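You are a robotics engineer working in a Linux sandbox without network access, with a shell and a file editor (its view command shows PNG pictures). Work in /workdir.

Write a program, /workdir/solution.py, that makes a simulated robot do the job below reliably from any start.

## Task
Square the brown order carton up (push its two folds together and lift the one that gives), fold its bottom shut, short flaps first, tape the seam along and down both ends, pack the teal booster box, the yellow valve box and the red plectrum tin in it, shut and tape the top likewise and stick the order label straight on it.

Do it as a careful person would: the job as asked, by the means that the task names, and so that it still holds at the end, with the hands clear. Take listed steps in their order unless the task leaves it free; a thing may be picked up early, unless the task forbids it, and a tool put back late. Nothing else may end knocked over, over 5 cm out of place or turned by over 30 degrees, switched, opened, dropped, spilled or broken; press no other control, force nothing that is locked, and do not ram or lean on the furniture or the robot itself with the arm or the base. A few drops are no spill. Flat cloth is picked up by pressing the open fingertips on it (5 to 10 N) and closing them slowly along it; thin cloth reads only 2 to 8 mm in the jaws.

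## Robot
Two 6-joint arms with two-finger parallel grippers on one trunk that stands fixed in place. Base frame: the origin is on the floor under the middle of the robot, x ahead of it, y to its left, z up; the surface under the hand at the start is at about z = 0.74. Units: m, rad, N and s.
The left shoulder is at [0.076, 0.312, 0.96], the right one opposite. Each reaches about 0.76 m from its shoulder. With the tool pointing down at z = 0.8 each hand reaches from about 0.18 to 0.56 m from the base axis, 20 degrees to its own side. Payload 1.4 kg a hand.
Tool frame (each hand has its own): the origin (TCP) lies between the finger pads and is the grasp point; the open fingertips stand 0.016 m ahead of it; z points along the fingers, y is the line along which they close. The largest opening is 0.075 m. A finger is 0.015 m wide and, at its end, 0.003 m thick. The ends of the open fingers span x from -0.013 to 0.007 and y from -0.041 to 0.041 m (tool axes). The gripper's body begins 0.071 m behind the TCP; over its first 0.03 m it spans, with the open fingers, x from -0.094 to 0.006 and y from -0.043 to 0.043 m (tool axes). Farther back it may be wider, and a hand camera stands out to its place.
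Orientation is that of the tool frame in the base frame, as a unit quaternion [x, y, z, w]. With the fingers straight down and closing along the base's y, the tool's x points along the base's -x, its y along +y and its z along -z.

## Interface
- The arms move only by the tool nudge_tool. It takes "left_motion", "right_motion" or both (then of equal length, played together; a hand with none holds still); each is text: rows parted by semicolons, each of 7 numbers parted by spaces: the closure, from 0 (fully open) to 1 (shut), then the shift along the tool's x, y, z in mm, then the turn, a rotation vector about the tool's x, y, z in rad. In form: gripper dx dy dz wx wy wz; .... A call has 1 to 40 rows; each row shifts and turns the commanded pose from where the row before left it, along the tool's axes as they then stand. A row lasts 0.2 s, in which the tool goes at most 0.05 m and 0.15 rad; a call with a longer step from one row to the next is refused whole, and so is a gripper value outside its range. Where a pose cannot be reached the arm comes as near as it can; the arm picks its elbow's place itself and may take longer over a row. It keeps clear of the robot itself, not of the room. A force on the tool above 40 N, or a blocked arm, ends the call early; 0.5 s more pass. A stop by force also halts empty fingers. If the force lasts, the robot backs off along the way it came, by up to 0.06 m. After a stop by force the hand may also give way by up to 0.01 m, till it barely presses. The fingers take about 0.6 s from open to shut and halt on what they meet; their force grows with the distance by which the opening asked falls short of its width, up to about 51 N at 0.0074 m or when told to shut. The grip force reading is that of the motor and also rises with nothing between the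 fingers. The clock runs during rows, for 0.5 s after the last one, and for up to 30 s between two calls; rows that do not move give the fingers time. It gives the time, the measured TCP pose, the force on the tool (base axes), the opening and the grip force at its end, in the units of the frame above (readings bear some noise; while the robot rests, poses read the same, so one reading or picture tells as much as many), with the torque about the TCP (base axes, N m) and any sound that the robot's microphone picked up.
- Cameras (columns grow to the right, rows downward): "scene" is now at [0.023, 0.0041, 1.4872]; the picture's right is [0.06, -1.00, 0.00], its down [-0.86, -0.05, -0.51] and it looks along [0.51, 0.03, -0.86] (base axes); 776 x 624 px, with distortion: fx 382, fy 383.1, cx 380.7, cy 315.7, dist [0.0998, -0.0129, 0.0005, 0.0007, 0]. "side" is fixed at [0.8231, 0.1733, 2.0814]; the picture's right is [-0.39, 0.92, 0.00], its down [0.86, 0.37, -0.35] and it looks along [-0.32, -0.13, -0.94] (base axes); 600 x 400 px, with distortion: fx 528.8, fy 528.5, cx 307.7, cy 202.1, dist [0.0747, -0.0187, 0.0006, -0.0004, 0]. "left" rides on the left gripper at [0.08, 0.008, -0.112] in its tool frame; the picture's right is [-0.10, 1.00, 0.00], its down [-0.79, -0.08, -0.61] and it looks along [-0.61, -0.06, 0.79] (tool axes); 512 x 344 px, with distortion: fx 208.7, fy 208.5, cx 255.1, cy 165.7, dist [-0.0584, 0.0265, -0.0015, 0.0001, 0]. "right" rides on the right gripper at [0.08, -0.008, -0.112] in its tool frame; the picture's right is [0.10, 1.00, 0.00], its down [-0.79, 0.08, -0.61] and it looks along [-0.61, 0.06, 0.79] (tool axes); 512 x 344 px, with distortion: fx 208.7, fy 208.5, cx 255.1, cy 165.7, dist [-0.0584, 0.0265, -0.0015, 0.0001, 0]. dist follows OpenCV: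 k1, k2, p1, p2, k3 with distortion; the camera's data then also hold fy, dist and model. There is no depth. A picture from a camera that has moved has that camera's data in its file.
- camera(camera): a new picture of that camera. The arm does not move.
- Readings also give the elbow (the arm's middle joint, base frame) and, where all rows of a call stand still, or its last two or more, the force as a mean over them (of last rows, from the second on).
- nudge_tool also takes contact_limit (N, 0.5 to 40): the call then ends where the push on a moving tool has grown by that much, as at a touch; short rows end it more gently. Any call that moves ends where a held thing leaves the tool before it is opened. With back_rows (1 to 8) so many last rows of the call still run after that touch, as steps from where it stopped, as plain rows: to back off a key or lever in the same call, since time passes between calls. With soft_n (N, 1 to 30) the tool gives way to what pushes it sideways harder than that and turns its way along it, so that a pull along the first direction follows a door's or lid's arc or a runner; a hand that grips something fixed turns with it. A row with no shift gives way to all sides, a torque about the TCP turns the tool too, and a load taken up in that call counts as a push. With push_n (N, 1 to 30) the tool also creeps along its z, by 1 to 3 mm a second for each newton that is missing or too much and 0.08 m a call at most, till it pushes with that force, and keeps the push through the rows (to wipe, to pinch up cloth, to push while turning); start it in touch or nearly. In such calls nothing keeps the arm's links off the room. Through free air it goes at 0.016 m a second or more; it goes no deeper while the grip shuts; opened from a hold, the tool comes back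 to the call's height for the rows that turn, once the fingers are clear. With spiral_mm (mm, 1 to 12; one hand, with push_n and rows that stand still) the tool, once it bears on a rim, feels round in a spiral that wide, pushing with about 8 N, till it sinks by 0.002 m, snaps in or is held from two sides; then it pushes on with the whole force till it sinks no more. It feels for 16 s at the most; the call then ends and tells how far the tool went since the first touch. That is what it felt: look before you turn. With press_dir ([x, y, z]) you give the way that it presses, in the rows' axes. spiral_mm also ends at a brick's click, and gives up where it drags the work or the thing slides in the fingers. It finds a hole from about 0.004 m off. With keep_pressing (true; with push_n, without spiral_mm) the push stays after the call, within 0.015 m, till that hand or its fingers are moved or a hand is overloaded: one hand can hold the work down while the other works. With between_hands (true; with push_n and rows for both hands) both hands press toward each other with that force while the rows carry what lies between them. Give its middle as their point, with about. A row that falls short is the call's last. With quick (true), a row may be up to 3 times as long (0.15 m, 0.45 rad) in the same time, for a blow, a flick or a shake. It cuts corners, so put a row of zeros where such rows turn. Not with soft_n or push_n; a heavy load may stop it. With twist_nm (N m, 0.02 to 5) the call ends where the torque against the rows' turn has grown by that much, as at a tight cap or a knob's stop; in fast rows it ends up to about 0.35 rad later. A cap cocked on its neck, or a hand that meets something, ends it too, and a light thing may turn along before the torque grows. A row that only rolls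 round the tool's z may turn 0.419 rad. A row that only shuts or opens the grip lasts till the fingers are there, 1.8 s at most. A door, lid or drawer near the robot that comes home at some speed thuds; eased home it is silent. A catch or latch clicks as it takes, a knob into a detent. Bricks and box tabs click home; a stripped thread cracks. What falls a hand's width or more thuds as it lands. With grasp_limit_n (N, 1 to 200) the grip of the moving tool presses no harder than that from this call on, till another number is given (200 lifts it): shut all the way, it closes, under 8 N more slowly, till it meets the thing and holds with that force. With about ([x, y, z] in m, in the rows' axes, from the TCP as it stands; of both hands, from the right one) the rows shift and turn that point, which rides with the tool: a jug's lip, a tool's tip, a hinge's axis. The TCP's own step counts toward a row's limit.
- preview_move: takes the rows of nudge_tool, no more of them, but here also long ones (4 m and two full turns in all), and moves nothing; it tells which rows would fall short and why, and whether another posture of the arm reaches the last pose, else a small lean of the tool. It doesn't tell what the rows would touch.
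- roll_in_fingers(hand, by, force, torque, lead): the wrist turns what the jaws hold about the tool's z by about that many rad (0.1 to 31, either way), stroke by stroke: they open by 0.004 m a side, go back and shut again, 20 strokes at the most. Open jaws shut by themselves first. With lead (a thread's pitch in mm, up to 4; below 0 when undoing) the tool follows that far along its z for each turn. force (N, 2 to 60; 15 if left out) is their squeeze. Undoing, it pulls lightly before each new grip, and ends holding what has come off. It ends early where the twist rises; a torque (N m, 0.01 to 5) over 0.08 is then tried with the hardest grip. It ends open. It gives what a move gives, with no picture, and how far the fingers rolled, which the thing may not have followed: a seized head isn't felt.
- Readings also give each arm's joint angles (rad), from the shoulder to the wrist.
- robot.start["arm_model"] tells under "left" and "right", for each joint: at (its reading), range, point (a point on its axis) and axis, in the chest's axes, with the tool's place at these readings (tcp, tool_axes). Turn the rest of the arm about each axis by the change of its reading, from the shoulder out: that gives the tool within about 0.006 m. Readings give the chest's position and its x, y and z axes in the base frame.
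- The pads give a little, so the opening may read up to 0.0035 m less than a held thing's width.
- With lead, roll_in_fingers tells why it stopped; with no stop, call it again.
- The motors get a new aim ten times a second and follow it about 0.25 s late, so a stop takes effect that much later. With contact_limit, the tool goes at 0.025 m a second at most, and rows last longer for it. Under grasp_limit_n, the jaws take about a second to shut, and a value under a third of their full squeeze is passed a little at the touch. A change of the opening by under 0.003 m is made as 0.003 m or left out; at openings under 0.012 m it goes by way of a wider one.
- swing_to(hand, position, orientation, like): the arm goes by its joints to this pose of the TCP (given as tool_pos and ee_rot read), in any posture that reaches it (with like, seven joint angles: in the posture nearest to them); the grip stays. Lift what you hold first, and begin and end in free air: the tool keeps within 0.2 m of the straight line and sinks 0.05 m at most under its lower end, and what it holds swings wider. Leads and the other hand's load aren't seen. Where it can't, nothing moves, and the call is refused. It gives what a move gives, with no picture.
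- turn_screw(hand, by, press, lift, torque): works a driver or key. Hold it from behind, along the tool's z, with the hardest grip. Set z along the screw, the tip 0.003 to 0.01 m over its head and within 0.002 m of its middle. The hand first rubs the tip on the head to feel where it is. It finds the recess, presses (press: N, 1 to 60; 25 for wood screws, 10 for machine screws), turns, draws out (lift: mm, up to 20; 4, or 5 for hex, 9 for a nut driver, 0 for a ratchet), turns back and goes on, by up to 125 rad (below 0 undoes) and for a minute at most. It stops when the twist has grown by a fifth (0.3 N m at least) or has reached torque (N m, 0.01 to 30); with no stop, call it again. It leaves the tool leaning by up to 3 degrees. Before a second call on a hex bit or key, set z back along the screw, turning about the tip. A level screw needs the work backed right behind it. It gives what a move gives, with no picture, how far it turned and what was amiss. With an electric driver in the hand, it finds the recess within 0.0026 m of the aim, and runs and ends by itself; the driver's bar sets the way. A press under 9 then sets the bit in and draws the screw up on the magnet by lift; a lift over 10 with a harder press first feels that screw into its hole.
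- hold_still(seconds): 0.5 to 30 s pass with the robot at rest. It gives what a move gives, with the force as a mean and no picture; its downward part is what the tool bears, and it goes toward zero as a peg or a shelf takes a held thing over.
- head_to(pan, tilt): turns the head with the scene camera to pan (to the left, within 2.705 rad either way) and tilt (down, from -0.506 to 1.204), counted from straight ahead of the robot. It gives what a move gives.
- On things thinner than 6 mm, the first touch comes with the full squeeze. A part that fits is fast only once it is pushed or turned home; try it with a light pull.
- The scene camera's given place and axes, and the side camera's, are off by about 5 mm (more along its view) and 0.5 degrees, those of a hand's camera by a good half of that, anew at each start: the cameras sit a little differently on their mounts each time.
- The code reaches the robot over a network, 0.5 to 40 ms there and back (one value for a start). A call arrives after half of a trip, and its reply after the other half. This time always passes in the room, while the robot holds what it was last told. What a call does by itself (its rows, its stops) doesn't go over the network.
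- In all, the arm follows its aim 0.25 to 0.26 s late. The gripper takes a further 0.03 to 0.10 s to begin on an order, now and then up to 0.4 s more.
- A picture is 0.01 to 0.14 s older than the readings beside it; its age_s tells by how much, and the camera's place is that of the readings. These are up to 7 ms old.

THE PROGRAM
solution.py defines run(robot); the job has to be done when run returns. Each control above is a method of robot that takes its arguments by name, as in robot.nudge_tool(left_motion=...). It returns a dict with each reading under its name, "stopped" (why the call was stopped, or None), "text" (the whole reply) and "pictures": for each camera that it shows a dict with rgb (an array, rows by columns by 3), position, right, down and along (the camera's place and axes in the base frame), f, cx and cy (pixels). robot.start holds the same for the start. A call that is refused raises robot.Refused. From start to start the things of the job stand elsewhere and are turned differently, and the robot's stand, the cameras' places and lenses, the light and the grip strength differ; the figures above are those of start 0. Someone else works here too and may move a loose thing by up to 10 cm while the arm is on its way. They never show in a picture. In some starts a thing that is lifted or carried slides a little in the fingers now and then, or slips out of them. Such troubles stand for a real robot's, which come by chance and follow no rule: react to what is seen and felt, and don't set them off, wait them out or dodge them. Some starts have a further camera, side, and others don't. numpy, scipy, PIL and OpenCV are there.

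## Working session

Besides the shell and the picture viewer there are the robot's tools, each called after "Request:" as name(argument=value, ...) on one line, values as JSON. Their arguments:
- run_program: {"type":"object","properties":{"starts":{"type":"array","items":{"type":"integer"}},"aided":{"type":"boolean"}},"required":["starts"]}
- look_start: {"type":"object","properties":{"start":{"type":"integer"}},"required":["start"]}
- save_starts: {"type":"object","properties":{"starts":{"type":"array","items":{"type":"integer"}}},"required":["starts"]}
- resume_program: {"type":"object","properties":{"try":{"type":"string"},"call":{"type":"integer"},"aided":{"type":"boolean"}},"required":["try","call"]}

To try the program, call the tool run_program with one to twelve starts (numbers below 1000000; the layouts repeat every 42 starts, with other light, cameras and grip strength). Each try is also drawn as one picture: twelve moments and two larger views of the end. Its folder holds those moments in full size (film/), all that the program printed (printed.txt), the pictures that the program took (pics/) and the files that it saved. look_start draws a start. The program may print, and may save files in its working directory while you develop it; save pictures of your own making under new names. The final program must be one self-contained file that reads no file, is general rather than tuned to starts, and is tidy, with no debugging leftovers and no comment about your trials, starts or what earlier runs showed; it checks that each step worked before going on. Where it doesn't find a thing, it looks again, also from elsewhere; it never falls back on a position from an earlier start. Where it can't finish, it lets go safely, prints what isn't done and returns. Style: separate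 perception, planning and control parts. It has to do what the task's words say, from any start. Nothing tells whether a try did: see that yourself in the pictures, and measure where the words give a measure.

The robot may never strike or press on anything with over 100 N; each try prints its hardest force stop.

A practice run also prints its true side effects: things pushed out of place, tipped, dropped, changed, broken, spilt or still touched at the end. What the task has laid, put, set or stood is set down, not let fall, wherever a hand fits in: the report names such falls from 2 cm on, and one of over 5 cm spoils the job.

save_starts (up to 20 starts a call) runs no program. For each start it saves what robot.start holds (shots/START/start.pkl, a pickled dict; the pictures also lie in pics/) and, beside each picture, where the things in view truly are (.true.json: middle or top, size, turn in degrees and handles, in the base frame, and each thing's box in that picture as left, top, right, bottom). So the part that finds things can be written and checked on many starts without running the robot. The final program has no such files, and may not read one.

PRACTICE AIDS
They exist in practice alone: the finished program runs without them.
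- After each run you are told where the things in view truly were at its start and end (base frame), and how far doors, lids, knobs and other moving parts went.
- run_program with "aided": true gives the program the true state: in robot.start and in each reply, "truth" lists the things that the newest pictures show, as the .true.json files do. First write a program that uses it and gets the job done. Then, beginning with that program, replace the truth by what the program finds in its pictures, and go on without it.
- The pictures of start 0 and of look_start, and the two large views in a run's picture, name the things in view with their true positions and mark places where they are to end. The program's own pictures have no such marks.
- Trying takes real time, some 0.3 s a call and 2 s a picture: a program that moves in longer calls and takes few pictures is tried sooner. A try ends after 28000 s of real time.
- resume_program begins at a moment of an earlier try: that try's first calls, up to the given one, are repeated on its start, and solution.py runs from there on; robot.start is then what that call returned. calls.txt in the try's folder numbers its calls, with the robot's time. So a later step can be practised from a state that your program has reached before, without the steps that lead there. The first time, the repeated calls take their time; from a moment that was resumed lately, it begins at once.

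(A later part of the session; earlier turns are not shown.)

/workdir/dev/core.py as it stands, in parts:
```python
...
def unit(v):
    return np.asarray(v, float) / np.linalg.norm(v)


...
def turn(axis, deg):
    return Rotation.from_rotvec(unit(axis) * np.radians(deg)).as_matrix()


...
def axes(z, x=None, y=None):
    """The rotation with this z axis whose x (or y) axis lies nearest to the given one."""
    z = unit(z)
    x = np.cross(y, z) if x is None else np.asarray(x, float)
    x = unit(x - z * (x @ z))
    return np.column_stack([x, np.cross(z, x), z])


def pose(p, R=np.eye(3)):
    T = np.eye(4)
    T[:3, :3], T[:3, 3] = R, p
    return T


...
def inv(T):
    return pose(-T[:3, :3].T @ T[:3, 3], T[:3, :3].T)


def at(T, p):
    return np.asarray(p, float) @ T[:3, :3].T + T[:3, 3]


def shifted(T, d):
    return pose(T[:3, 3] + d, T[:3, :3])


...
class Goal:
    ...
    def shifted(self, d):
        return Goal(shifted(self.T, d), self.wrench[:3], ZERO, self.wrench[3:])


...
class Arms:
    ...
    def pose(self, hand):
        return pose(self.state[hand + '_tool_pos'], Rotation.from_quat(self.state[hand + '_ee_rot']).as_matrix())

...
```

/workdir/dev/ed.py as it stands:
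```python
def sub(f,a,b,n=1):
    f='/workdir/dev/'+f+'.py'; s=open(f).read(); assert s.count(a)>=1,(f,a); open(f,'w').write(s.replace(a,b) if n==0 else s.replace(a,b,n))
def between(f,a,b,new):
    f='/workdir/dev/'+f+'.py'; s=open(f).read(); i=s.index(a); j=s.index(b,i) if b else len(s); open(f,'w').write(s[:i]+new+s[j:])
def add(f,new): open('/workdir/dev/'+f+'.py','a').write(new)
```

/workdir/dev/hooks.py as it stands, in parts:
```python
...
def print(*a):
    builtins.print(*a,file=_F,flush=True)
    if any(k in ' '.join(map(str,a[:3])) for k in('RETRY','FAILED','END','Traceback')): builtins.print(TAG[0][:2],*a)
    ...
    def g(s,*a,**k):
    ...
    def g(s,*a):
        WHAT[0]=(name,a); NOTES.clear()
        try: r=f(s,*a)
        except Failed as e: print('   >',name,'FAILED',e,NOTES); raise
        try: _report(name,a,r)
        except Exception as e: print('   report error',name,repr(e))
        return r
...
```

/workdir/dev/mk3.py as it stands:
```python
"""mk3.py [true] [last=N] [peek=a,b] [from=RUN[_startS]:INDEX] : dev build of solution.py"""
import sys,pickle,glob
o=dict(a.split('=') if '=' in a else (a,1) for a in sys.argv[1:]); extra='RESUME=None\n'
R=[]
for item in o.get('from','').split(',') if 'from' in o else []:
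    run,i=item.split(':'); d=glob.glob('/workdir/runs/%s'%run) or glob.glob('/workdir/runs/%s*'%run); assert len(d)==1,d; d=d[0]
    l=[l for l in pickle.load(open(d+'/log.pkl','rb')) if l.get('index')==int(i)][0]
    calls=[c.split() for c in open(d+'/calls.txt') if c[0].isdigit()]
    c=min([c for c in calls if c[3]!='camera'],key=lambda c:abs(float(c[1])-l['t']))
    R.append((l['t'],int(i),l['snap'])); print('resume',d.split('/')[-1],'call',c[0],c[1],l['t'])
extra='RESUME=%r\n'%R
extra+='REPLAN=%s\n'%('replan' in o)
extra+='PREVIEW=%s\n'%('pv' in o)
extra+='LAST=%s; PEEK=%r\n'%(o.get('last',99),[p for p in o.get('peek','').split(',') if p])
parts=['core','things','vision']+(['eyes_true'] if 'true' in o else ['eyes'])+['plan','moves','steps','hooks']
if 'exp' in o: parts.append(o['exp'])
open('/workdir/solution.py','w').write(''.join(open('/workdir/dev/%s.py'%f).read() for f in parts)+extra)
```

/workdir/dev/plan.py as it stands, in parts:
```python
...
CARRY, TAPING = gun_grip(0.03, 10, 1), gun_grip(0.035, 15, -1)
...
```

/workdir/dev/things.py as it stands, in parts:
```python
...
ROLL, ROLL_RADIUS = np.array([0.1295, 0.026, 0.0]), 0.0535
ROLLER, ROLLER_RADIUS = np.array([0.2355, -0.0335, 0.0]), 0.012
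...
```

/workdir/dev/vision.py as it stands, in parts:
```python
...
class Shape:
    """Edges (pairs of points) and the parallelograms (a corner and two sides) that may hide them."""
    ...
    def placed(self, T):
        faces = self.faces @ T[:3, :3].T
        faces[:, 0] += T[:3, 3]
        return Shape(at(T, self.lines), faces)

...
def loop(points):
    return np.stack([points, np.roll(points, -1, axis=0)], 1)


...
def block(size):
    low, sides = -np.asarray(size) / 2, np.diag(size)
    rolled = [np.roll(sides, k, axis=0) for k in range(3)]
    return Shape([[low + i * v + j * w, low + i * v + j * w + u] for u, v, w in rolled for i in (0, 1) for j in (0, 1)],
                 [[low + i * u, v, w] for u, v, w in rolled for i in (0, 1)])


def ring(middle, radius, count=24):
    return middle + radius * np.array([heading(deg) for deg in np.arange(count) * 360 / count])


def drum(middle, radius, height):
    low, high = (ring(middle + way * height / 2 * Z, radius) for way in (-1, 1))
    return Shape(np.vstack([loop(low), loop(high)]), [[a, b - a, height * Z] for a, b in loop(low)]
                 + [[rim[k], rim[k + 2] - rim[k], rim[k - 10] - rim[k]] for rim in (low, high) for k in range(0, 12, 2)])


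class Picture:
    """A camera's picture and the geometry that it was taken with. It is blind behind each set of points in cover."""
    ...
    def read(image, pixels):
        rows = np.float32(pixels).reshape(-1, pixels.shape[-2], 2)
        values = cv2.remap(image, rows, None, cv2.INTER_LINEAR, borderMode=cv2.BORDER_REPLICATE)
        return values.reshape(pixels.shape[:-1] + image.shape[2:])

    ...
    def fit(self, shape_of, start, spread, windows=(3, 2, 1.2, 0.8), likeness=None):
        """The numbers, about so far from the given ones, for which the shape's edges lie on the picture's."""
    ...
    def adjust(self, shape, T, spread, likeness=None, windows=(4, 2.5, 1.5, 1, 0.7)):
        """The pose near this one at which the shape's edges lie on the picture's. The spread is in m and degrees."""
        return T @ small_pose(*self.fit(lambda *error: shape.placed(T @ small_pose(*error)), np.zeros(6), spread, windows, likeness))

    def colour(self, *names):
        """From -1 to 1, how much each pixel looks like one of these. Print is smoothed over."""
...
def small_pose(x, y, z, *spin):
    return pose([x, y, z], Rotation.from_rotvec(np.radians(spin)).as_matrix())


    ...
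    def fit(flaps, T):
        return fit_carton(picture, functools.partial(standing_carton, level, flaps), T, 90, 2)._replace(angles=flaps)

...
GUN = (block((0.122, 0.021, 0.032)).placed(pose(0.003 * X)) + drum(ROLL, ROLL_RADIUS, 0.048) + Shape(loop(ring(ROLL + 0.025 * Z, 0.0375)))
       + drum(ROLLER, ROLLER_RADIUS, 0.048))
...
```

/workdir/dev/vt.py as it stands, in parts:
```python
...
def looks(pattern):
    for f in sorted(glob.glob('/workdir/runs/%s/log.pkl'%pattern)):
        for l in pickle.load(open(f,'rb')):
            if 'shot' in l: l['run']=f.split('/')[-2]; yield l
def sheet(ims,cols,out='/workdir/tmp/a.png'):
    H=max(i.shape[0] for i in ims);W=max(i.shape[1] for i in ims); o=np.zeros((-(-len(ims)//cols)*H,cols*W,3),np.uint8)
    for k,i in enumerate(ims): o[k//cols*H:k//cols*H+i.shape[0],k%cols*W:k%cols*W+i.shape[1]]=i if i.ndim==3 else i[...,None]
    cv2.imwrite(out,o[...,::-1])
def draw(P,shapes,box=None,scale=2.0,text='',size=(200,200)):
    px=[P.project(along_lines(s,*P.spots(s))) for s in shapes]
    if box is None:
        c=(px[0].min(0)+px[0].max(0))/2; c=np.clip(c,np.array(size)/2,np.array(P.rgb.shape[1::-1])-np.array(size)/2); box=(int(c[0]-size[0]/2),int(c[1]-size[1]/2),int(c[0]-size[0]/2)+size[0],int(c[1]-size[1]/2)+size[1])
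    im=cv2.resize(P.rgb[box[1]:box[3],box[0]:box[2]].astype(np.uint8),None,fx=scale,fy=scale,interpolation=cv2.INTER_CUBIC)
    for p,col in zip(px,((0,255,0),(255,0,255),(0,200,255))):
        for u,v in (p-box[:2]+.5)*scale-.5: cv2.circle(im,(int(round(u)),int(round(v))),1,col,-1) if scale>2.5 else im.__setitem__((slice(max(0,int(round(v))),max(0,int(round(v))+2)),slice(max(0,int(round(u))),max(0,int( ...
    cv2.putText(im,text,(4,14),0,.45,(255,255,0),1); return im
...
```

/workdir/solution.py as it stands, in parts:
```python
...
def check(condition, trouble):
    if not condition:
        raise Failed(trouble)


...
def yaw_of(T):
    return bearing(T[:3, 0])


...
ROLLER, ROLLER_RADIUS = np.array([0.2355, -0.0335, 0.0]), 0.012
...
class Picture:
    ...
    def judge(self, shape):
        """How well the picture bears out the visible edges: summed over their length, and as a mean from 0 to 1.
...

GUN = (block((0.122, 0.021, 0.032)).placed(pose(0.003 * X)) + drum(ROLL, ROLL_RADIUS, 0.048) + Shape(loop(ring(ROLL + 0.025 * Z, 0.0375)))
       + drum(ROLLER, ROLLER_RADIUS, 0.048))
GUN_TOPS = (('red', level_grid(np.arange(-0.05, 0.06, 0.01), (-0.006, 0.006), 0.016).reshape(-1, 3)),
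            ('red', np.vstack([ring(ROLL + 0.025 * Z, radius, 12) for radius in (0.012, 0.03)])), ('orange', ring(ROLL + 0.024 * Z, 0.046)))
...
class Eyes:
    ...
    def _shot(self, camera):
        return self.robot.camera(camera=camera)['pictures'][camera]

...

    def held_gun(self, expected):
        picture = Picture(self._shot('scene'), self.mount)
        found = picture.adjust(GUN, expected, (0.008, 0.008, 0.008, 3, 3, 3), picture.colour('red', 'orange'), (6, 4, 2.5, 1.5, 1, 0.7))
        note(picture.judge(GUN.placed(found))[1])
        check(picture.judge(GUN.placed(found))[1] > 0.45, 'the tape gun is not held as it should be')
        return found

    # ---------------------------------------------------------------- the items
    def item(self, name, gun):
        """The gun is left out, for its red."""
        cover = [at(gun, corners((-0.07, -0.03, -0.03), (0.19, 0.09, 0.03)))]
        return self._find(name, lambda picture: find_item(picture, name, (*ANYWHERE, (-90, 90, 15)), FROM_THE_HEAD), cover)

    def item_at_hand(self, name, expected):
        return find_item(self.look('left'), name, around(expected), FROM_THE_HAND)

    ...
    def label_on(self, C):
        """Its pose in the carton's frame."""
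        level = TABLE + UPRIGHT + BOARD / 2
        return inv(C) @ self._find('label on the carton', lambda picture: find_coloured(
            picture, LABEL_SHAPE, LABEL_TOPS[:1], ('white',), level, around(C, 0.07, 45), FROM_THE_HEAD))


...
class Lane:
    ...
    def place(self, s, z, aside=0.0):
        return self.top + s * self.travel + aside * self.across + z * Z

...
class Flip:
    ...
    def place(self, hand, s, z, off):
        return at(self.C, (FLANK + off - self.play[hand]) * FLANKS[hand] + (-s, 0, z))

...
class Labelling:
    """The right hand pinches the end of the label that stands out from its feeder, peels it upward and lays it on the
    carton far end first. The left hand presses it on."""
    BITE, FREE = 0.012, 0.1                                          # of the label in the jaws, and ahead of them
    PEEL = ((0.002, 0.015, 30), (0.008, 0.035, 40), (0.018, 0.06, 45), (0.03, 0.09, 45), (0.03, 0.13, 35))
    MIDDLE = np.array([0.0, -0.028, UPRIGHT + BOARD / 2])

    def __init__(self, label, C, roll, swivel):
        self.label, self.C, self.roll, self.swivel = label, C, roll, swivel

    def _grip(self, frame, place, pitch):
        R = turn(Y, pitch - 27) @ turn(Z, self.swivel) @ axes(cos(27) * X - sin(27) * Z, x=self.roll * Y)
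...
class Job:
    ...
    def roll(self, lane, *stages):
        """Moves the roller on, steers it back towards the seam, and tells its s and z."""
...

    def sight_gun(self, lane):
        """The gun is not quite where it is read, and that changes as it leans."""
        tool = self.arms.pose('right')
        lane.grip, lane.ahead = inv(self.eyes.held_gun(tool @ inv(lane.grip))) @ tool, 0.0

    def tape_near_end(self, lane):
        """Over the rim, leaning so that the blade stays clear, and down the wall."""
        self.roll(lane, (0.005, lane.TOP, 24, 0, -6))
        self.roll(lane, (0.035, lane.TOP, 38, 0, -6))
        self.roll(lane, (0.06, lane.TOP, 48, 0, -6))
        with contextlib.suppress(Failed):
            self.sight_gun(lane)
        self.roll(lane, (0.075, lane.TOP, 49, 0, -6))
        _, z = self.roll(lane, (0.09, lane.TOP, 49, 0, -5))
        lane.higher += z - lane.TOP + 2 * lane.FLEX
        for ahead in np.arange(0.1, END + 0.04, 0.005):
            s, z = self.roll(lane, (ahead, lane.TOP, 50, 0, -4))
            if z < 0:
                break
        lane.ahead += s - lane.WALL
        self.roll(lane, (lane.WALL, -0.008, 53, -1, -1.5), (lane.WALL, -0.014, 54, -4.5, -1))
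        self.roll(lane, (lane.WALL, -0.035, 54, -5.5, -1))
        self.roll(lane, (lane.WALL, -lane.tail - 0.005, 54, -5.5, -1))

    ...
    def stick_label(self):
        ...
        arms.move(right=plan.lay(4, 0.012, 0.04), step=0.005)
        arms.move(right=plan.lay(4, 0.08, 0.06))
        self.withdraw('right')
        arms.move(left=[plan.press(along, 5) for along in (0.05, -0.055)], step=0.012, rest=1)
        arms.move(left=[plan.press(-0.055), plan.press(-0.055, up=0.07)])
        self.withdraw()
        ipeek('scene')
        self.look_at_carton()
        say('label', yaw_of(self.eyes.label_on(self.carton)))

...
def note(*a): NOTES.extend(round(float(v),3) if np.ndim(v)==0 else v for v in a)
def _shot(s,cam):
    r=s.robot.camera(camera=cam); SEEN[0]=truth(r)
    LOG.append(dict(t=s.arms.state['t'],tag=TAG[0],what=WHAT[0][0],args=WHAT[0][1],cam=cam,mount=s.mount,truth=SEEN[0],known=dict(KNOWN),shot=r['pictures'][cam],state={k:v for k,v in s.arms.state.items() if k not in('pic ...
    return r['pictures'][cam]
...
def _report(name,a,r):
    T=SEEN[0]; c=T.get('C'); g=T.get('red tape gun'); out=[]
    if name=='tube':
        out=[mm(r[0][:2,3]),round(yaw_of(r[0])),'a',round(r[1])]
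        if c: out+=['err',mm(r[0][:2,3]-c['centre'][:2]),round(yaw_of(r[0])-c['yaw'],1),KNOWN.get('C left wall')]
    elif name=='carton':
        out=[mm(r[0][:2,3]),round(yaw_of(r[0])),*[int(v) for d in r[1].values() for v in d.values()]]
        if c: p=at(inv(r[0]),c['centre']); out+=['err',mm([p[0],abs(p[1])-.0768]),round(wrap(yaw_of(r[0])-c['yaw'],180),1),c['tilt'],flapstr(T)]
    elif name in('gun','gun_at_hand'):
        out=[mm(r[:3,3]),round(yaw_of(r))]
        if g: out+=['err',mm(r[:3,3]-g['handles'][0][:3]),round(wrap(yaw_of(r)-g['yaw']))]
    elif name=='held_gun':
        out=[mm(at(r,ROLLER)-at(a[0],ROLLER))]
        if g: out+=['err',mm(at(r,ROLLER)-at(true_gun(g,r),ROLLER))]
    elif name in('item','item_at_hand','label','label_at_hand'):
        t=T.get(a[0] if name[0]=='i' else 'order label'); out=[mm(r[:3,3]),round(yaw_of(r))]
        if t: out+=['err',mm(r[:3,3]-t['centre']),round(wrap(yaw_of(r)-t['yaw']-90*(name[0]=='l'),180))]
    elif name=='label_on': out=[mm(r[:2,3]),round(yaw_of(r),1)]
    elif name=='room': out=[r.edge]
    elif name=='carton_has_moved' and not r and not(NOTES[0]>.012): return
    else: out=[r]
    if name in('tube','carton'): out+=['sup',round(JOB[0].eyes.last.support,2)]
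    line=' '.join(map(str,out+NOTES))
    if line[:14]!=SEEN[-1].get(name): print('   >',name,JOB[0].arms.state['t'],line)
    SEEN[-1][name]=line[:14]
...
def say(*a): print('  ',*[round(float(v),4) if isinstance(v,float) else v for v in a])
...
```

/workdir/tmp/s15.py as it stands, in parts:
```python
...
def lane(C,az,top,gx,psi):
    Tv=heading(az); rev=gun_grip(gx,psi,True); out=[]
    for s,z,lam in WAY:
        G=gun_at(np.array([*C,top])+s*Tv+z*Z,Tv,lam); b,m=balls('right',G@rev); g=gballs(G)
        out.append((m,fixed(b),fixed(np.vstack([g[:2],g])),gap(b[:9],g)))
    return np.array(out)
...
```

View /workdir/runs/079_start21/film.png

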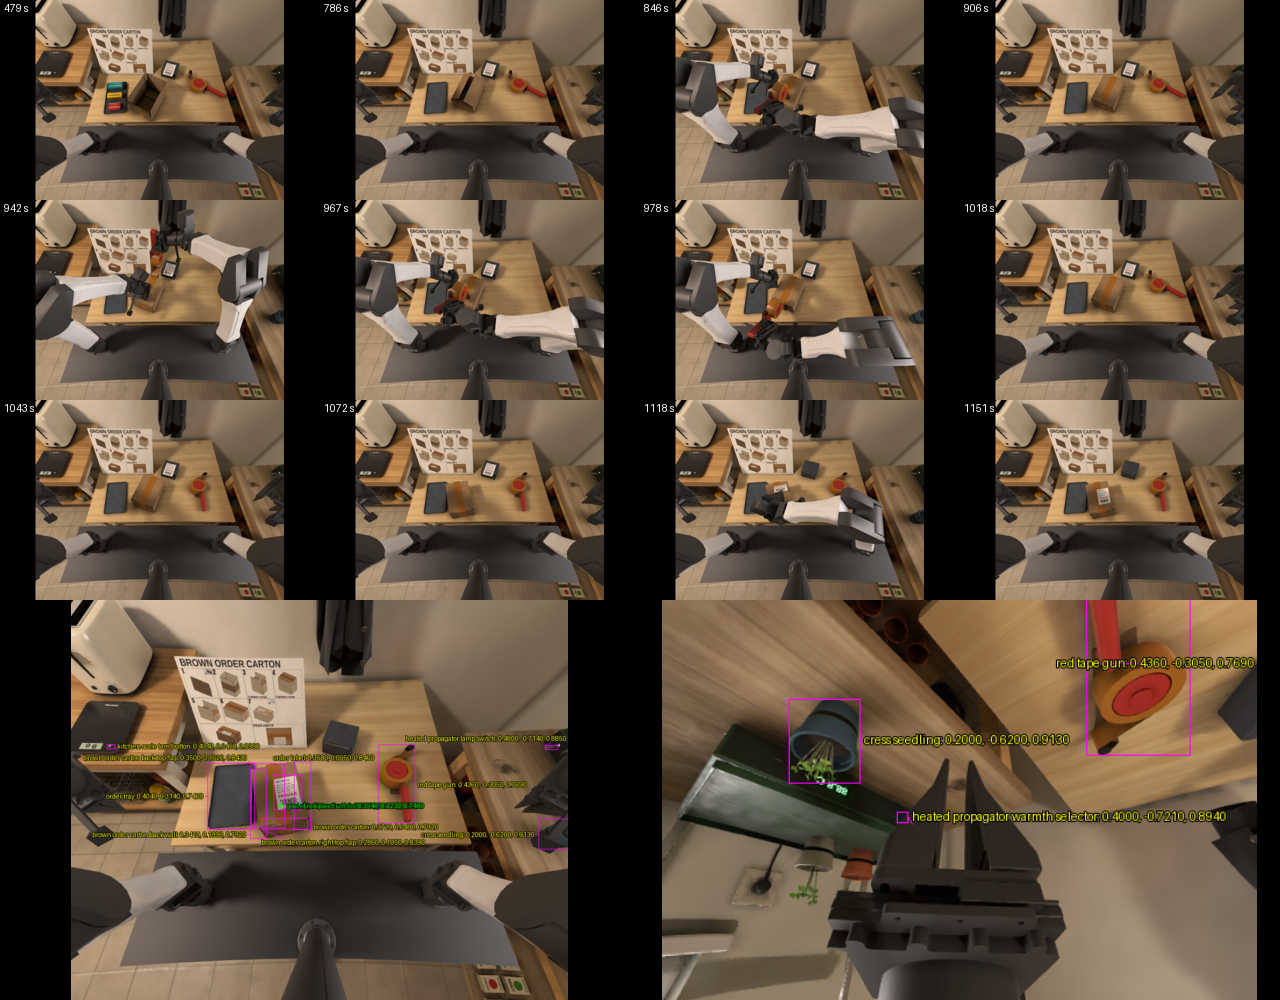

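View /workdir/tmp/a.png

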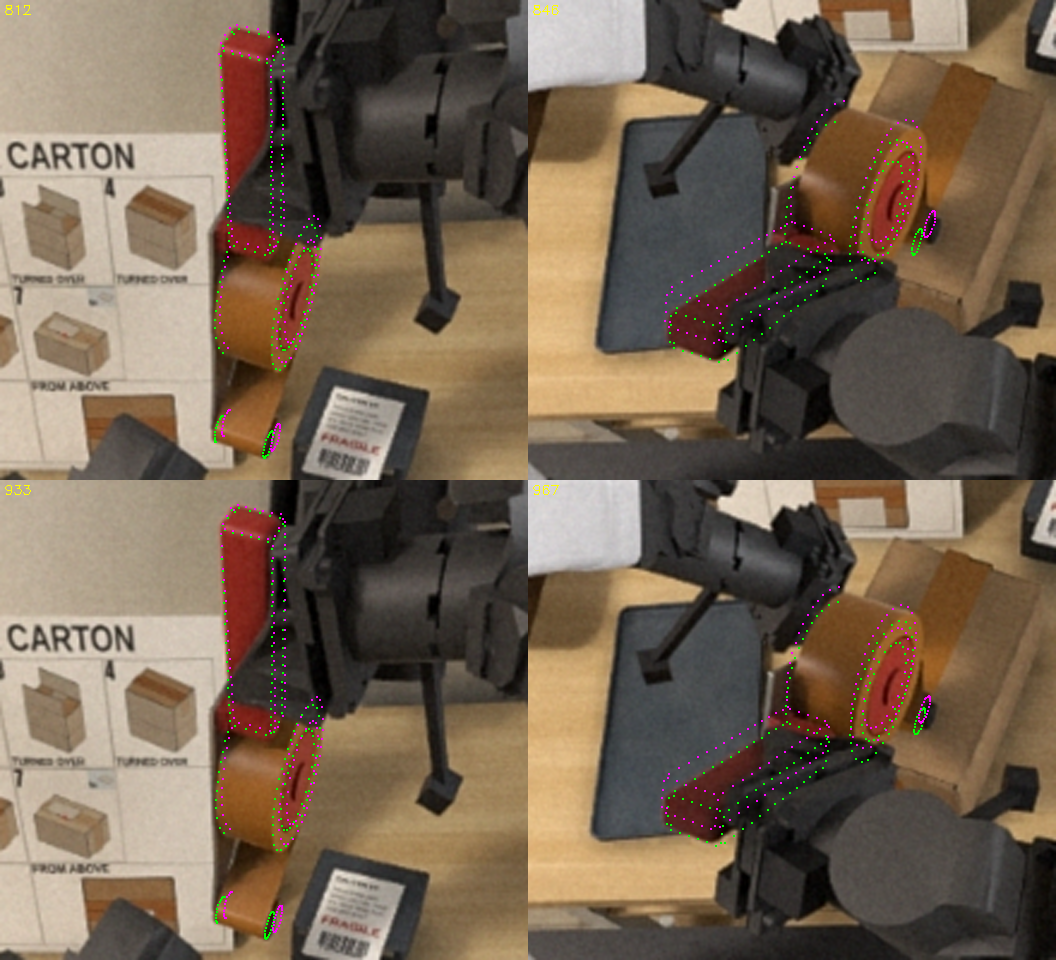

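```bash
cd /workdir; python3 - <<'E'
import cv2,glob
f=sorted(glob.glob('runs/079_start21/pics/*scene.png'))[-1]; im=cv2.imread(f); print(f,im.shape)
a=cv2.resize(im[80:240,150:380],None,fx=3.2,fy=3.2,interpolation=cv2.INTER_CUBIC); b=cv2.resize(im[225:385,250:420],None,fx=3.2,fy=3.2,interpolation=cv2.INTER_CUBIC)
import numpy as np; cv2.imwrite('tmp/b.png',np.hstack([a,b]))
E
```

```text
runs/079_start21/pics/990_scene.png (624, 776, 3)
```

View /workdir/tmp/b.png

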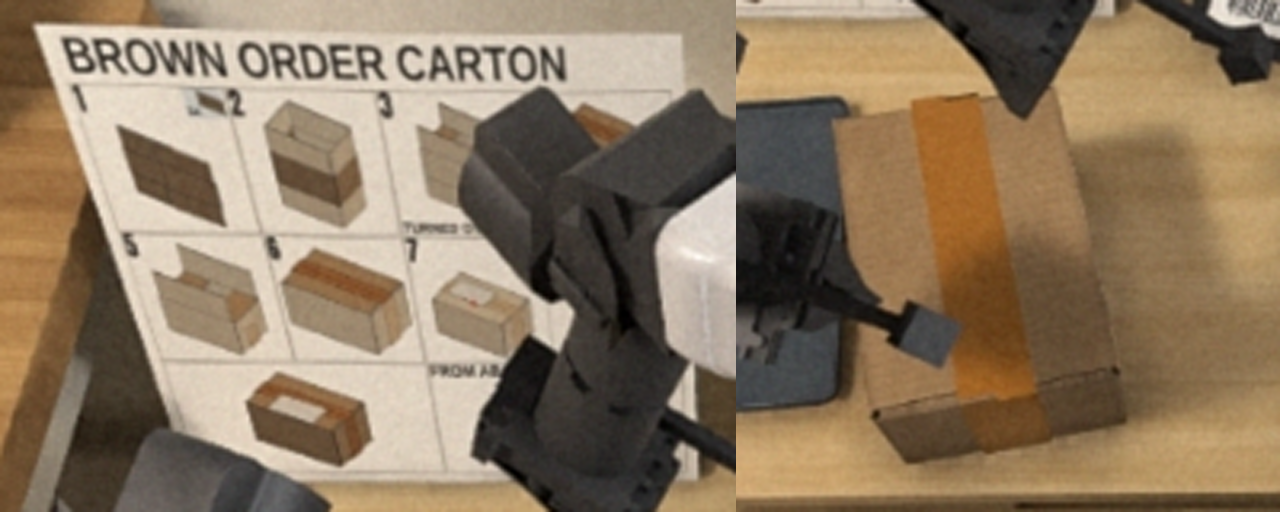

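```bash
cd /workdir; sed -n 24,34p runs/075_start33/detail.txt | cut -c1-150; cat > tmp/g8.py <<'E'
exec(open('/workdir/dev/vt.py').read())
exec(open('/workdir/dev/plan.py').read()+open('/workdir/dev/moves.py').read())
ims=[]
def true_gun(g,G):
    h=np.array(g['handles'][0][:3]); d=np.array(g['centre'])-h
    z=G[:3,2]-unit(d)*(G[:3,2]@unit(d)); R=axes(z,x=d)@turn(Z,-np.degrees(np.arctan2(.017,.094)))
    return pose(h,R)
FINGERS=Shape(faces=block((.04,.05,.06)).placed(pose((-.013,0,-.018))).faces)+Shape(faces=block((.1,.086,.09)).placed(pose((-.044,0,-.1))).faces)
for l in looks('0[78]*'):
    if l['what']!='held_gun': continue
    P=Picture(l['shot'],l['mount']); E=l['args'][0]; g=l['truth'].get('red tape gun')
    if -E[2,0]>.9 or not g: continue
    Gt=true_gun(g,E); top=at(Gt,ROLLER)[2]
    like=P.colour('red','orange')
    out=[]
    F0=P.adjust(GUN,E,(0.008,0.008,0.008,3,3,3),like,(6,4,2.5,1.5,1,0.7))
    def onTop(shape,spread):
        E0=shifted(E,(top-at(E,ROLLER)[2])*Z); piv=pose(at(E0,ROLLER))
        f=lambda *e: piv@small_pose(*e)@inv(piv)@E0
        return f(*P.fit(lambda *e:shape.placed(f(*e)),np.zeros(6),spread,(6,4,2.5,1.5,1,0.7),like))
    F1=onTop(GUN,(.006,.006,.0003,2,2,2))
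    S=GUN+FINGERS.placed(TAPING)
    F2=onTop(S,(.006,.006,.0003,2,2,2))
    S3=drum(ROLL, ROLL_RADIUS, 0.048) + Shape(loop(ring(ROLL + 0.025 * Z, 0.0375)))+FINGERS.placed(TAPING)
    F3=onTop(S3,(.006,.006,.0003,1,1,1))
    ac=E[:3,2]; tr=np.cross(ac,Z); lam=lambda G:np.degrees(np.arcsin(np.hypot(*G[:2,0])))
    print(l['run'],l['t'],*['| %3.0f %3.0f %4.1f'%(1000*(at(F,ROLLER)-at(Gt,ROLLER))@tr,1000*(at(F,ROLLER)-at(Gt,ROLLER))@ac,lam(F)-lam(Gt)) for F in (E,F0,F1,F2,F3)])
    ims.append(draw(P,[S.placed(F2)],scale=2.2,size=(160,160),text='%.0f'%l['t']))
sheet(ims,3)
E
python3 tmp/g8.py
```

```text
   -0.121 0.008 373.0 [-119   -2    5] 2 F [1.6 1.1 1.6] L [ -3   0 -20] true [-122   -4    2] 2 [ 2 77] -35.0
   -0.118 0.012 374.0 [-116   -2    9] 2 F [1.6 1.6 1.7] L [ -3   0 -20] true [-119   -3    5] 2 [ 2 77] -35.0
   -0.116 0.016 375.0 [-108   -1   14] 1 F [1.2 1.5 1.5] L [ -3   0 -20] true [-111   -1   11] 1 [ 2 77] -35.0
   -0.116 0.020 375.9 [-94   6  14] -1 F [0.4 0.7 1.5] L [ -3   0 -20] true [-95   5  11] -1 [ 2 77] -35.0
   -0.082 0.012 377.9 [-82  -1  12] 4 F [-0.1 -0.3 -5.3] L [ -3   0 -20] true [-83  -3  10] 4 [ 2 77] -35.0 rip
   -0.035 0.012 380.3 [-42  -3  13] 9 F [ 0.4  0.4 -5.5] L [ -3   0 -20] true [-46  -5  10] 9 [ 2 77] -35.0 rip
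   0.005 0.012 391.6 [-2  1 13] 25 F [ 0.5  0.2 -5.7] L [ -1   1 -20] true [-6 -6 10] 26 [ 2 77] -35.0 rip, rip
   0.035 0.012 394.3 [27  4 13] 39 F [ 0.6 -0.  -5.8] L [ -1   1 -20] true [21 -3 11] 41 [ 2 77] -35.0 rip
   0.060 0.012 396.7 [53  4 12] 49 F [ 0.3 -0.4 -6.1] L [ -1   1 -20] true [47 -6 10] 51 [ 2 77] -35.0 rip
   > held_gun 396.7 [8 4 2] err [-4  0  4] 0.753
   0.075 0.012 398.3 [69 -1 14] 50 F [ 1.   0.8 -6.1] L [ -2   1 -20] true [64 -3 12] 51 [ 2 77] -35.0 rip
075_start33 396.7 |   7  10 -1.6 |   3   2 -0.7 |   1   1 -0.6 |   2   2 -0.9 |   4   4 -1.9
077_start21 845.6 |  -1  -7 -1.0 |  -0  -2 -0.0 |   0  -3 -0.1 |  -1  -3  0.3 |   0  -2 -0.8
077_start21 957.4 |  -2  -7 -1.7 |   1  -4 -0.6 |   2  -3 -0.6 |   2  -3 -0.6 |   3  -1 -1.3
077_start21 1069.1 |  -0  -5 -1.2 |   0  -1  0.1 |   1  -1 -0.2 |   1  -2 -0.3 |   2  -0 -1.0
079_start21 846.2 |  -6  -8 -1.0 |   8 -17 -2.7 |   0 -13 -0.3 |  -2 -13  0.5 |   0  -1 -0.5
079_start21 966.6 |  -4  -8 -0.8 |   3 -10 -1.4 |   0  -2 -0.2 |  -3  -3  0.5 |   0  -1 -0.4
```

```bash
cd /workdir; sed -i 's/+ Shape(loop(ring(ROLL + 0.025 \* Z, 0.0375)))+FINGERS.placed(TAPING)/+ Shape(loop(ring(ROLL + 0.025 * Z, 0.0375)))/' tmp/g8.py; python3 tmp/g8.py | cut -c1-20,80-
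```

```text
075_start33 396.7 |    3   2 -1.9
077_start21 845.6 |    1  -2 -0.8
077_start21 957.4 |    3  -1 -1.3
077_start21 1069.1 ||   2  -0 -1.0
079_start21 846.2 |    1  -2 -0.5
079_start21 966.6 |    1  -1 -0.4
```

```bash
cd /workdir; cat > tmp/e.py <<'E'
exec(open('/workdir/dev/ed.py').read())
sub('vision','''GUN = (block((0.122, 0.021, 0.032)).placed(pose(0.003 * X)) + drum(ROLL, ROLL_RADIUS, 0.048) + Shape(loop(ring(ROLL + 0.025 * Z, 0.0375)))
       + drum(ROLLER, ROLLER_RADIUS, 0.048))
''','''TAPE_ROLL = drum(ROLL, ROLL_RADIUS, 0.048) + Shape(loop(ring(ROLL + 0.025 * Z, 0.0375)))
GUN = block((0.122, 0.021, 0.032)).placed(pose(0.003 * X)) + TAPE_ROLL + drum(ROLLER, ROLLER_RADIUS, 0.048)
''')
between('eyes','    def held_gun','    # ---------------------------------------------------------------- the items','''    def _gun_in_hand(self, shape, T, spread):
        picture = Picture(self._shot('scene'), self.mount)
        found = picture.adjust(shape, T, spread, picture.colour('red', 'orange'), (6, 4, 2.5, 1.5, 1, 0.7))
        note(picture.judge(shape.placed(found))[1])
        check(picture.judge(shape.placed(found))[1] > 0.45, 'the tape gun is not held as it should be')
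        return found

    def held_gun(self, expected):
        return self._gun_in_hand(GUN, expected, (0.008, 0.008, 0.008, 3, 3, 3))

    def rolling_gun(self, expected, level):
        """With its roller at this height. The hand hides most of the handle, so it is found by its roll."""
        roller = pose(at(expected, ROLLER))
        about_roller = inv(roller) @ expected
        roller[2, 3] = level
        return self._gun_in_hand(TAPE_ROLL.placed(about_roller), roller, (0.006, 0.006, 0.0003, 1, 1, 1)) @ about_roller

''')
between('steps','    def sight_gun','    def tape_near_end','''    def sight_gun(self, lane, finder, *hints):
        """The gun is not quite where it is read, and that changes as it leans."""
        tool = self.arms.pose('right')
        lane.grip, lane.ahead = inv(finder(tool @ inv(lane.grip), *hints)) @ tool, 0.0

''')
sub('steps',"            self.sight_gun(lane)\n","            self.sight_gun(lane, self.eyes.rolling_gun, lane.place(0, lane.TOP - 0.002)[2])\n")
sub('steps',"        self.sight_gun(lane)\n","        self.sight_gun(lane, self.eyes.held_gun)\n")
sub('hooks',"elif name=='held_gun':","elif name in('held_gun','rolling_gun'):")
sub('steps',"        say('label', yaw_of(self.eyes.label_on(self.carton)))","        check(abs(yaw_of(self.eyes.label_on(self.carton))) < 10, 'the label is not straight')")
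sub('moves','BITE, FREE = 0.012, 0.1 ','BITE, FREE = 0.01, 0.102')
sub('hooks',"shot=r['pictures'][cam],state","shot=dict(r['pictures'][cam],rgb=cv2.imencode('.png',np.asarray(r['pictures'][cam]['rgb'],np.uint8))[1]),state")
sub('vt',"if 'shot' in l: l['run']=f.split('/')[-2]; yield l","if 'shot' in l:\n                if np.ndim(l['shot']['rgb'])<3: l['shot']['rgb']=cv2.imdecode(l['shot']['rgb'],1)\n                l['run']=f.split('/')[-2]; yield l")
E
python3 tmp/e.py; df -h /workdir | tail -1; du -sh runs runs/079*; python3 dev/mk3.py peek=tap,label,squar,fold,pack,turn; python3 -m pyflakes solution.py 2>/dev/null | head
```

```text
/dev/vda        252G  4.1G   78G   5% /
2.4G	runs
```

Request:
run_program(starts=[0,1,2,3,4,7,10,11,17,20,31,41], aided=true)

```text
start 0: the program ran to its end; ended at 351 s after 249 calls; force stops 0; side effects: none; picture: runs/080_start0/film.png
truly, at the start (base frame, m): brown order carton middle [0.438, -0.044, 0.742], turned -98.0 degrees; teal booster box middle [0.525, 0.277, 0.765], turned 96.0 degrees; brown order carton inside top [0.394, -0.038, 0.818], turned -98.0 degrees; yellow valve box middle [0.443, 0.269, 0.764], turned 96.0 degrees; red plectrum tin middle [0.361, 0.261, 0.755], turned 96.0 degrees; order label middle [0.623, -0.19, 0.815], turned -95.0 degrees; brown order carton front bottom flap middle [0.35, -0.032, 0.742], turned to 0.0 degrees (shut 90.0, open 0.0); brown order carton left bottom flap middle [0.359, 0.002, 0.748], turned to 0.0 degrees (shut 90.0, open 0.0); brown order carton back bottom flap middle [0.33, -0.181, 0.751], turned to 0.0 degrees (shut 90.0, open 0.0); kitchen scale tare button middle [0.494, 0.545, 0.899], slid to -0.0 (shut 0.0, open 0.002);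 brown order carton left wall middle [0.443, -0.009, 0.748], turned to 2.0 degrees (shut 90.0, open 0.0); brown order carton back wall middle [0.418, -0.192, 0.751], turned to 178.0 degrees (shut 90.0, open 0.0); brown order carton left top flap middle [0.527, -0.02, 0.748], turned to 0.0 degrees (shut 90.0, open 0.0); brown order carton front top flap middle [0.526, -0.056, 0.742], turned to 0.0 degrees (shut 90.0, open 0.0); brown order carton back top flap middle [0.507, -0.204, 0.751], turned to 0.0 degrees (shut 90.0, open 0.0); kitchen scale middle [0.58, 0.6, 0.889], turned -90.0 degrees
truly, at the end (base frame, m): brown order carton middle [0.325, 0.075, 0.866], turned -88.0 degrees; teal booster box middle [0.525, 0.278, 0.765], turned 95.0 degrees; brown order carton inside top [0.402, 0.078, 0.911], turned -88.0 degrees; yellow valve box middle [0.442, 0.271, 0.764], turned 95.0 degrees; red plectrum tin middle [0.361, 0.264, 0.755], turned 95.0 degrees; order label middle [0.623, -0.19, 0.815], turned -95.0 degrees; cress seedling middle [0.2, -0.72, 0.913], turned 80.0 degrees; kitchen scale tare button middle [0.494, 0.545, 0.899], slid to -0.0 (shut 0.0, open 0.002); brown order carton left wall middle [0.397, 0.186, 0.866], turned to 87.4 degrees (shut 90.0, open 0.0); red tape gun middle [0.458, -0.386, 0.769], turned 0.0 degrees; brown order carton left bottom flap middle [0.397, 0.149, 0.908], turned to 98.0 degrees (shut 90.0, open 0.0); brown order carton front bottom flap middle [0.324, 0.075, 0.955], turned to -1.3 degrees (shut 90.0, open 0.0); brown order carton left top flap middle [0.397, 0.185, 0.782], turned to 2.2 degrees (shut 90.0, open 0.0); order tray middle [0.443, 0.271, 0.746], turned 95.0 degrees; kitchen scale middle [0.58, 0.6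, 0.889], turned -90.0 degrees; heated propagator warmth selector middle [0.4, -0.821, 0.894], turned to 0.0 degrees (shut 0.0, open 150.0)
truly, parts that move: brown order carton front bottom flap turns from 90 (shut) to 0 (open) degrees: 0 at the start, -1.6 to 0.9 on the way, -1.3 at the end; brown order carton left bottom flap turns from 90 (shut) to 0 (open) degrees: 0 at the start, 0 to 150.5 on the way, 98 at the end; brown order carton back bottom flap turns from 90 (shut) to 0 (open) degrees: 0 at the start, -3 to 0.9 on the way, 0.7 at the end; kitchen scale tare button slides from 0 (shut) to 2 (open) mm: -0 at the start, -0 to -0 on the way, -0 at the end; brown order carton left wall turns from 90 (shut) to 0 (open) degrees: 2 at the start, 2 to 135 on the way, 87.4 at the end; brown order carton back wall turns from 90 (shut) to 0 (open) degrees: 178 at the start, 45 to 178 on the way, 92.6 at the end; brown order carton left top flap turns from 90 (shut) to 0 (open) degrees: 0 at the start, 0 to 5.1 on the way, 2.2 at the end; brown order carton front top flap turns from 90 (shut) to 0 (open) degrees: 0 at the start, 0 to 1 on the way, 0.4 at the end
3:    RETRY 205.9 a short flap did not stay folded
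3:    RETRY 276.3 a short flap did not stay folded
3:    RETRY 344.2 a short flap did not stay folded
3: FAILED 3:folding the short flaps of the bottom a short flap did not stay folded

start 1: the program ran to its end; ended at 342 s after 255 calls; force stops 0; side effects: none; picture: runs/080_start1/film.png
truly, at the start (base frame, m): brown order carton middle [0.419, -0.077, 0.742], turned -69.0 degrees; teal booster box middle [0.578, 0.142, 0.765], turned 70.0 degrees; brown order carton inside top [0.377, -0.093, 0.818], turned -69.0 degrees; yellow valve box middle [0.5, 0.171, 0.764], turned 70.0 degrees; red plectrum tin middle [0.423, 0.2, 0.755], turned 70.0 degrees; order label middle [0.694, -0.252, 0.815], turned -67.0 degrees; brown order carton back bottom flap middle [0.39, -0.249, 0.751], turned to 0.0 degrees (shut 90.0, open 0.0); brown order carton front bottom flap middle [0.336, -0.109, 0.742], turned to 0.0 degrees (shut 90.0, open 0.0); brown order carton left bottom flap middle [0.327, -0.075, 0.748], turned to 0.0 degrees (shut 90.0, open 0.0); brown order carton right bottom flap middle [0.407, -0.28, 0.744], turned to -0.0 degrees (shut 90.0, open 0.0); brown order carton back wall middle [0.473, -0.217, 0.751], turned to 178.0 degrees (shut 90.0, open 0.0); brown order carton left wall middle [0.406, -0.044, 0.748], turned to 2.0 degrees (shut 90.0, open 0.0); brown order carton right wall middle [0.486, -0.25, 0.744], turned to 2.0 degrees (shut 90.0, open 0.0); kitchen scale tare button middle [0.544, 0.495, 0.899], slid to -0.0 (shut 0.0, open 0.002); brown order carton back top flap middle [0.556, -0.184, 0.751], turned to 0.0 degrees (shut 90.0, open 0.0); brown order carton front top flap middle [0.502, -0.045, 0.742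], turned to 0.0 degrees (shut 90.0, open 0.0)
truly, at the end (base frame, m): brown order carton middle [0.368, -0.115, 0.866], turned -56.0 degrees; teal booster box middle [0.578, 0.142, 0.765], turned 70.0 degrees; brown order carton inside top [0.432, -0.072, 0.911], turned -56.0 degrees; yellow valve box middle [0.5, 0.171, 0.764], turned 70.0 degrees; red plectrum tin middle [0.423, 0.2, 0.755], turned 70.0 degrees; order label middle [0.694, -0.252, 0.815], turned -67.0 degrees; cress seedling middle [0.25, -0.77, 0.913], turned 80.0 degrees; kitchen scale tare button middle [0.544, 0.495, 0.899], slid to -0.0 (shut 0.0, open 0.002); brown order carton front bottom flap middle [0.369, -0.114, 0.955], turned to 1.5 degrees (shut 90.0, open 0.0); red tape gun middle [0.501, -0.419, 0.769], turned 1.0 degrees; brown order carton right bottom flap middle [0.471, -0.133, 0.919], turned to 81.3 degrees (shut 90.0, open 0.0); brown order carton right wall middle [0.493, -0.163, 0.866], turned to 91.7 degrees (shut 90.0, open 0.0); brown order carton front top flap middle [0.369, -0.115, 0.778], turned to 1.1 degrees (shut 90.0, open 0.0); kitchen scale middle [0.63, 0.55, 0.889], turned -90.0 degrees
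truly, parts that move: brown order carton back bottom flap turns from 90 (shut) to 0 (open) degrees: 0 at the start, -14.2 to 1.7 on the way, -0.6 at the end; brown order carton front bottom flap turns from 90 (shut) to 0 (open) degrees: 0 at the start, -1.7 to 3.2 on the way, 1.5 at the end; brown order carton left bottom flap turns from 90 (shut) to 0 (open) degrees: 0 at the start, 0 to 28.2 on the way, 13.8 at the end; brown order carton right bottom flap turns from 90 (shut) to 0 (open) degrees: -0 at the start, -0 to 136.6 on the way, 81.3 at the end; brown order carton back wall turns from 90 (shut) to 0 (open) degrees: 178 at the start, 45 to 178 on the way, 88.3 at the end; brown order carton left wall turns from 90 (shut) to 0 (open) degrees: 2 at the start, 2 to 135 on the way, 91.7 at the end; brown order carton right wall turns from 90 (shut) to 0 (open) degrees: 2 at the start, 2 to 135 on the way, 91.7 at the end; kitchen scale tare button slides from 0 (shut) to 2 (open) mm: -0 at the start, -0 to -0 on the way, -0 at the end
4:    RETRY 240.9 a long flap is stuck
4:    RETRY 274.9 a long flap is stuck
4:    RETRY 333.9 a long flap is stuck
4: FAILED 4:folding the long flaps of the bottom a long flap is stuck

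start 2: the program ran to its end; ended at 182 s after 154 calls; force stops 1, the hardest at 40 N; side effects: none; picture: runs/080_start2/film.png
truly, at the start (base frame, m): brown order carton middle [0.429, 0.063, 0.742], turned -86.0 degrees; teal booster box middle [0.451, 0.294, 0.765], turned 81.0 degrees; brown order carton inside top [0.384, 0.06, 0.818], turned -86.0 degrees; yellow valve box middle [0.369, 0.307, 0.764], turned 81.0 degrees; red plectrum tin middle [0.288, 0.32, 0.755], turned 81.0 degrees; order label middle [0.622, -0.152, 0.815], turned -88.0 degrees; order tray middle [0.37, 0.307, 0.746], turned 81.0 degrees; brown order carton back bottom flap middle [0.35, -0.092, 0.751], turned to 0.0 degrees (shut 90.0, open 0.0); brown order carton front bottom flap middle [0.34, 0.057, 0.742], turned to 0.0 degrees (shut 90.0, open 0.0); brown order carton back wall middle [0.439, -0.086, 0.751], turned to 178.0 degrees (shut 90.0, open 0.0); brown order carton left bottom flap middle [0.342, 0.093, 0.748], turned to 0.0 degrees (shut 90.0, open 0.0); brown order carton left wall middle [0.427, 0.098, 0.748], turned to 2.0 degrees (shut 90.0, open 0.0); brown order carton left top flap middle [0.511, 0.104, 0.748], turned to 0.0 degrees (shut 90.0, open 0.0); brown order carton back top flap middle [0.528, -0.08, 0.751], turned to 0.0 degrees (shut 90.0, open 0.0); brown order carton front top flap middle [0.518, 0.069, 0.742], turned to 0.0 degrees (shut 90.0, open 0.0); red tape gun middle [0.446, -0.3, 0.769], turned 0.0 degrees
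truly, at the end (base frame, m): brown order carton middle [0.419, 0.037, 0.742], turned -94.0 degrees; teal booster box middle [0.452, 0.304, 0.765], turned 81.0 degrees; brown order carton inside top [0.374, 0.039, 0.818], turned -94.0 degrees; yellow valve box middle [0.369, 0.307, 0.764], turned 81.0 degrees; red plectrum tin middle [0.288, 0.32, 0.755], turned 81.0 degrees; order label middle [0.622, -0.152, 0.815], turned -88.0 degrees; cress seedling middle [0.2, -0.62, 0.913], turned 80.0 degrees; order tray middle [0.37, 0.307, 0.746], turned 81.0 degrees; heated propagator warmth selector middle [0.4, -0.721, 0.894], turned to 0.0 degrees (shut 0.0, open 150.0); kitchen scale tare button middle [0.494, 0.645, 0.899], slid to -0.0 (shut 0.0, open 0.002); moisture meter middle [-0.131, -0.618, 0.873], turned 170.0 degrees; red tape gun middle [0.446, -0.299, 0.769], turned -1.0 degrees; heated propagator lamp switch middle [0.48, -0.714, 0.885], turned to -0.0 degrees (shut 0.0, open 48.0); brown order carton back bottom flap middle [0.321, -0.107, 0.751], turned to 0.0 degrees (shut 90.0, open 0.0); brown order carton right wall middle [0.407, -0.148, 0.744], turned to 2.0 degrees (shut 90.0, open 0.0)
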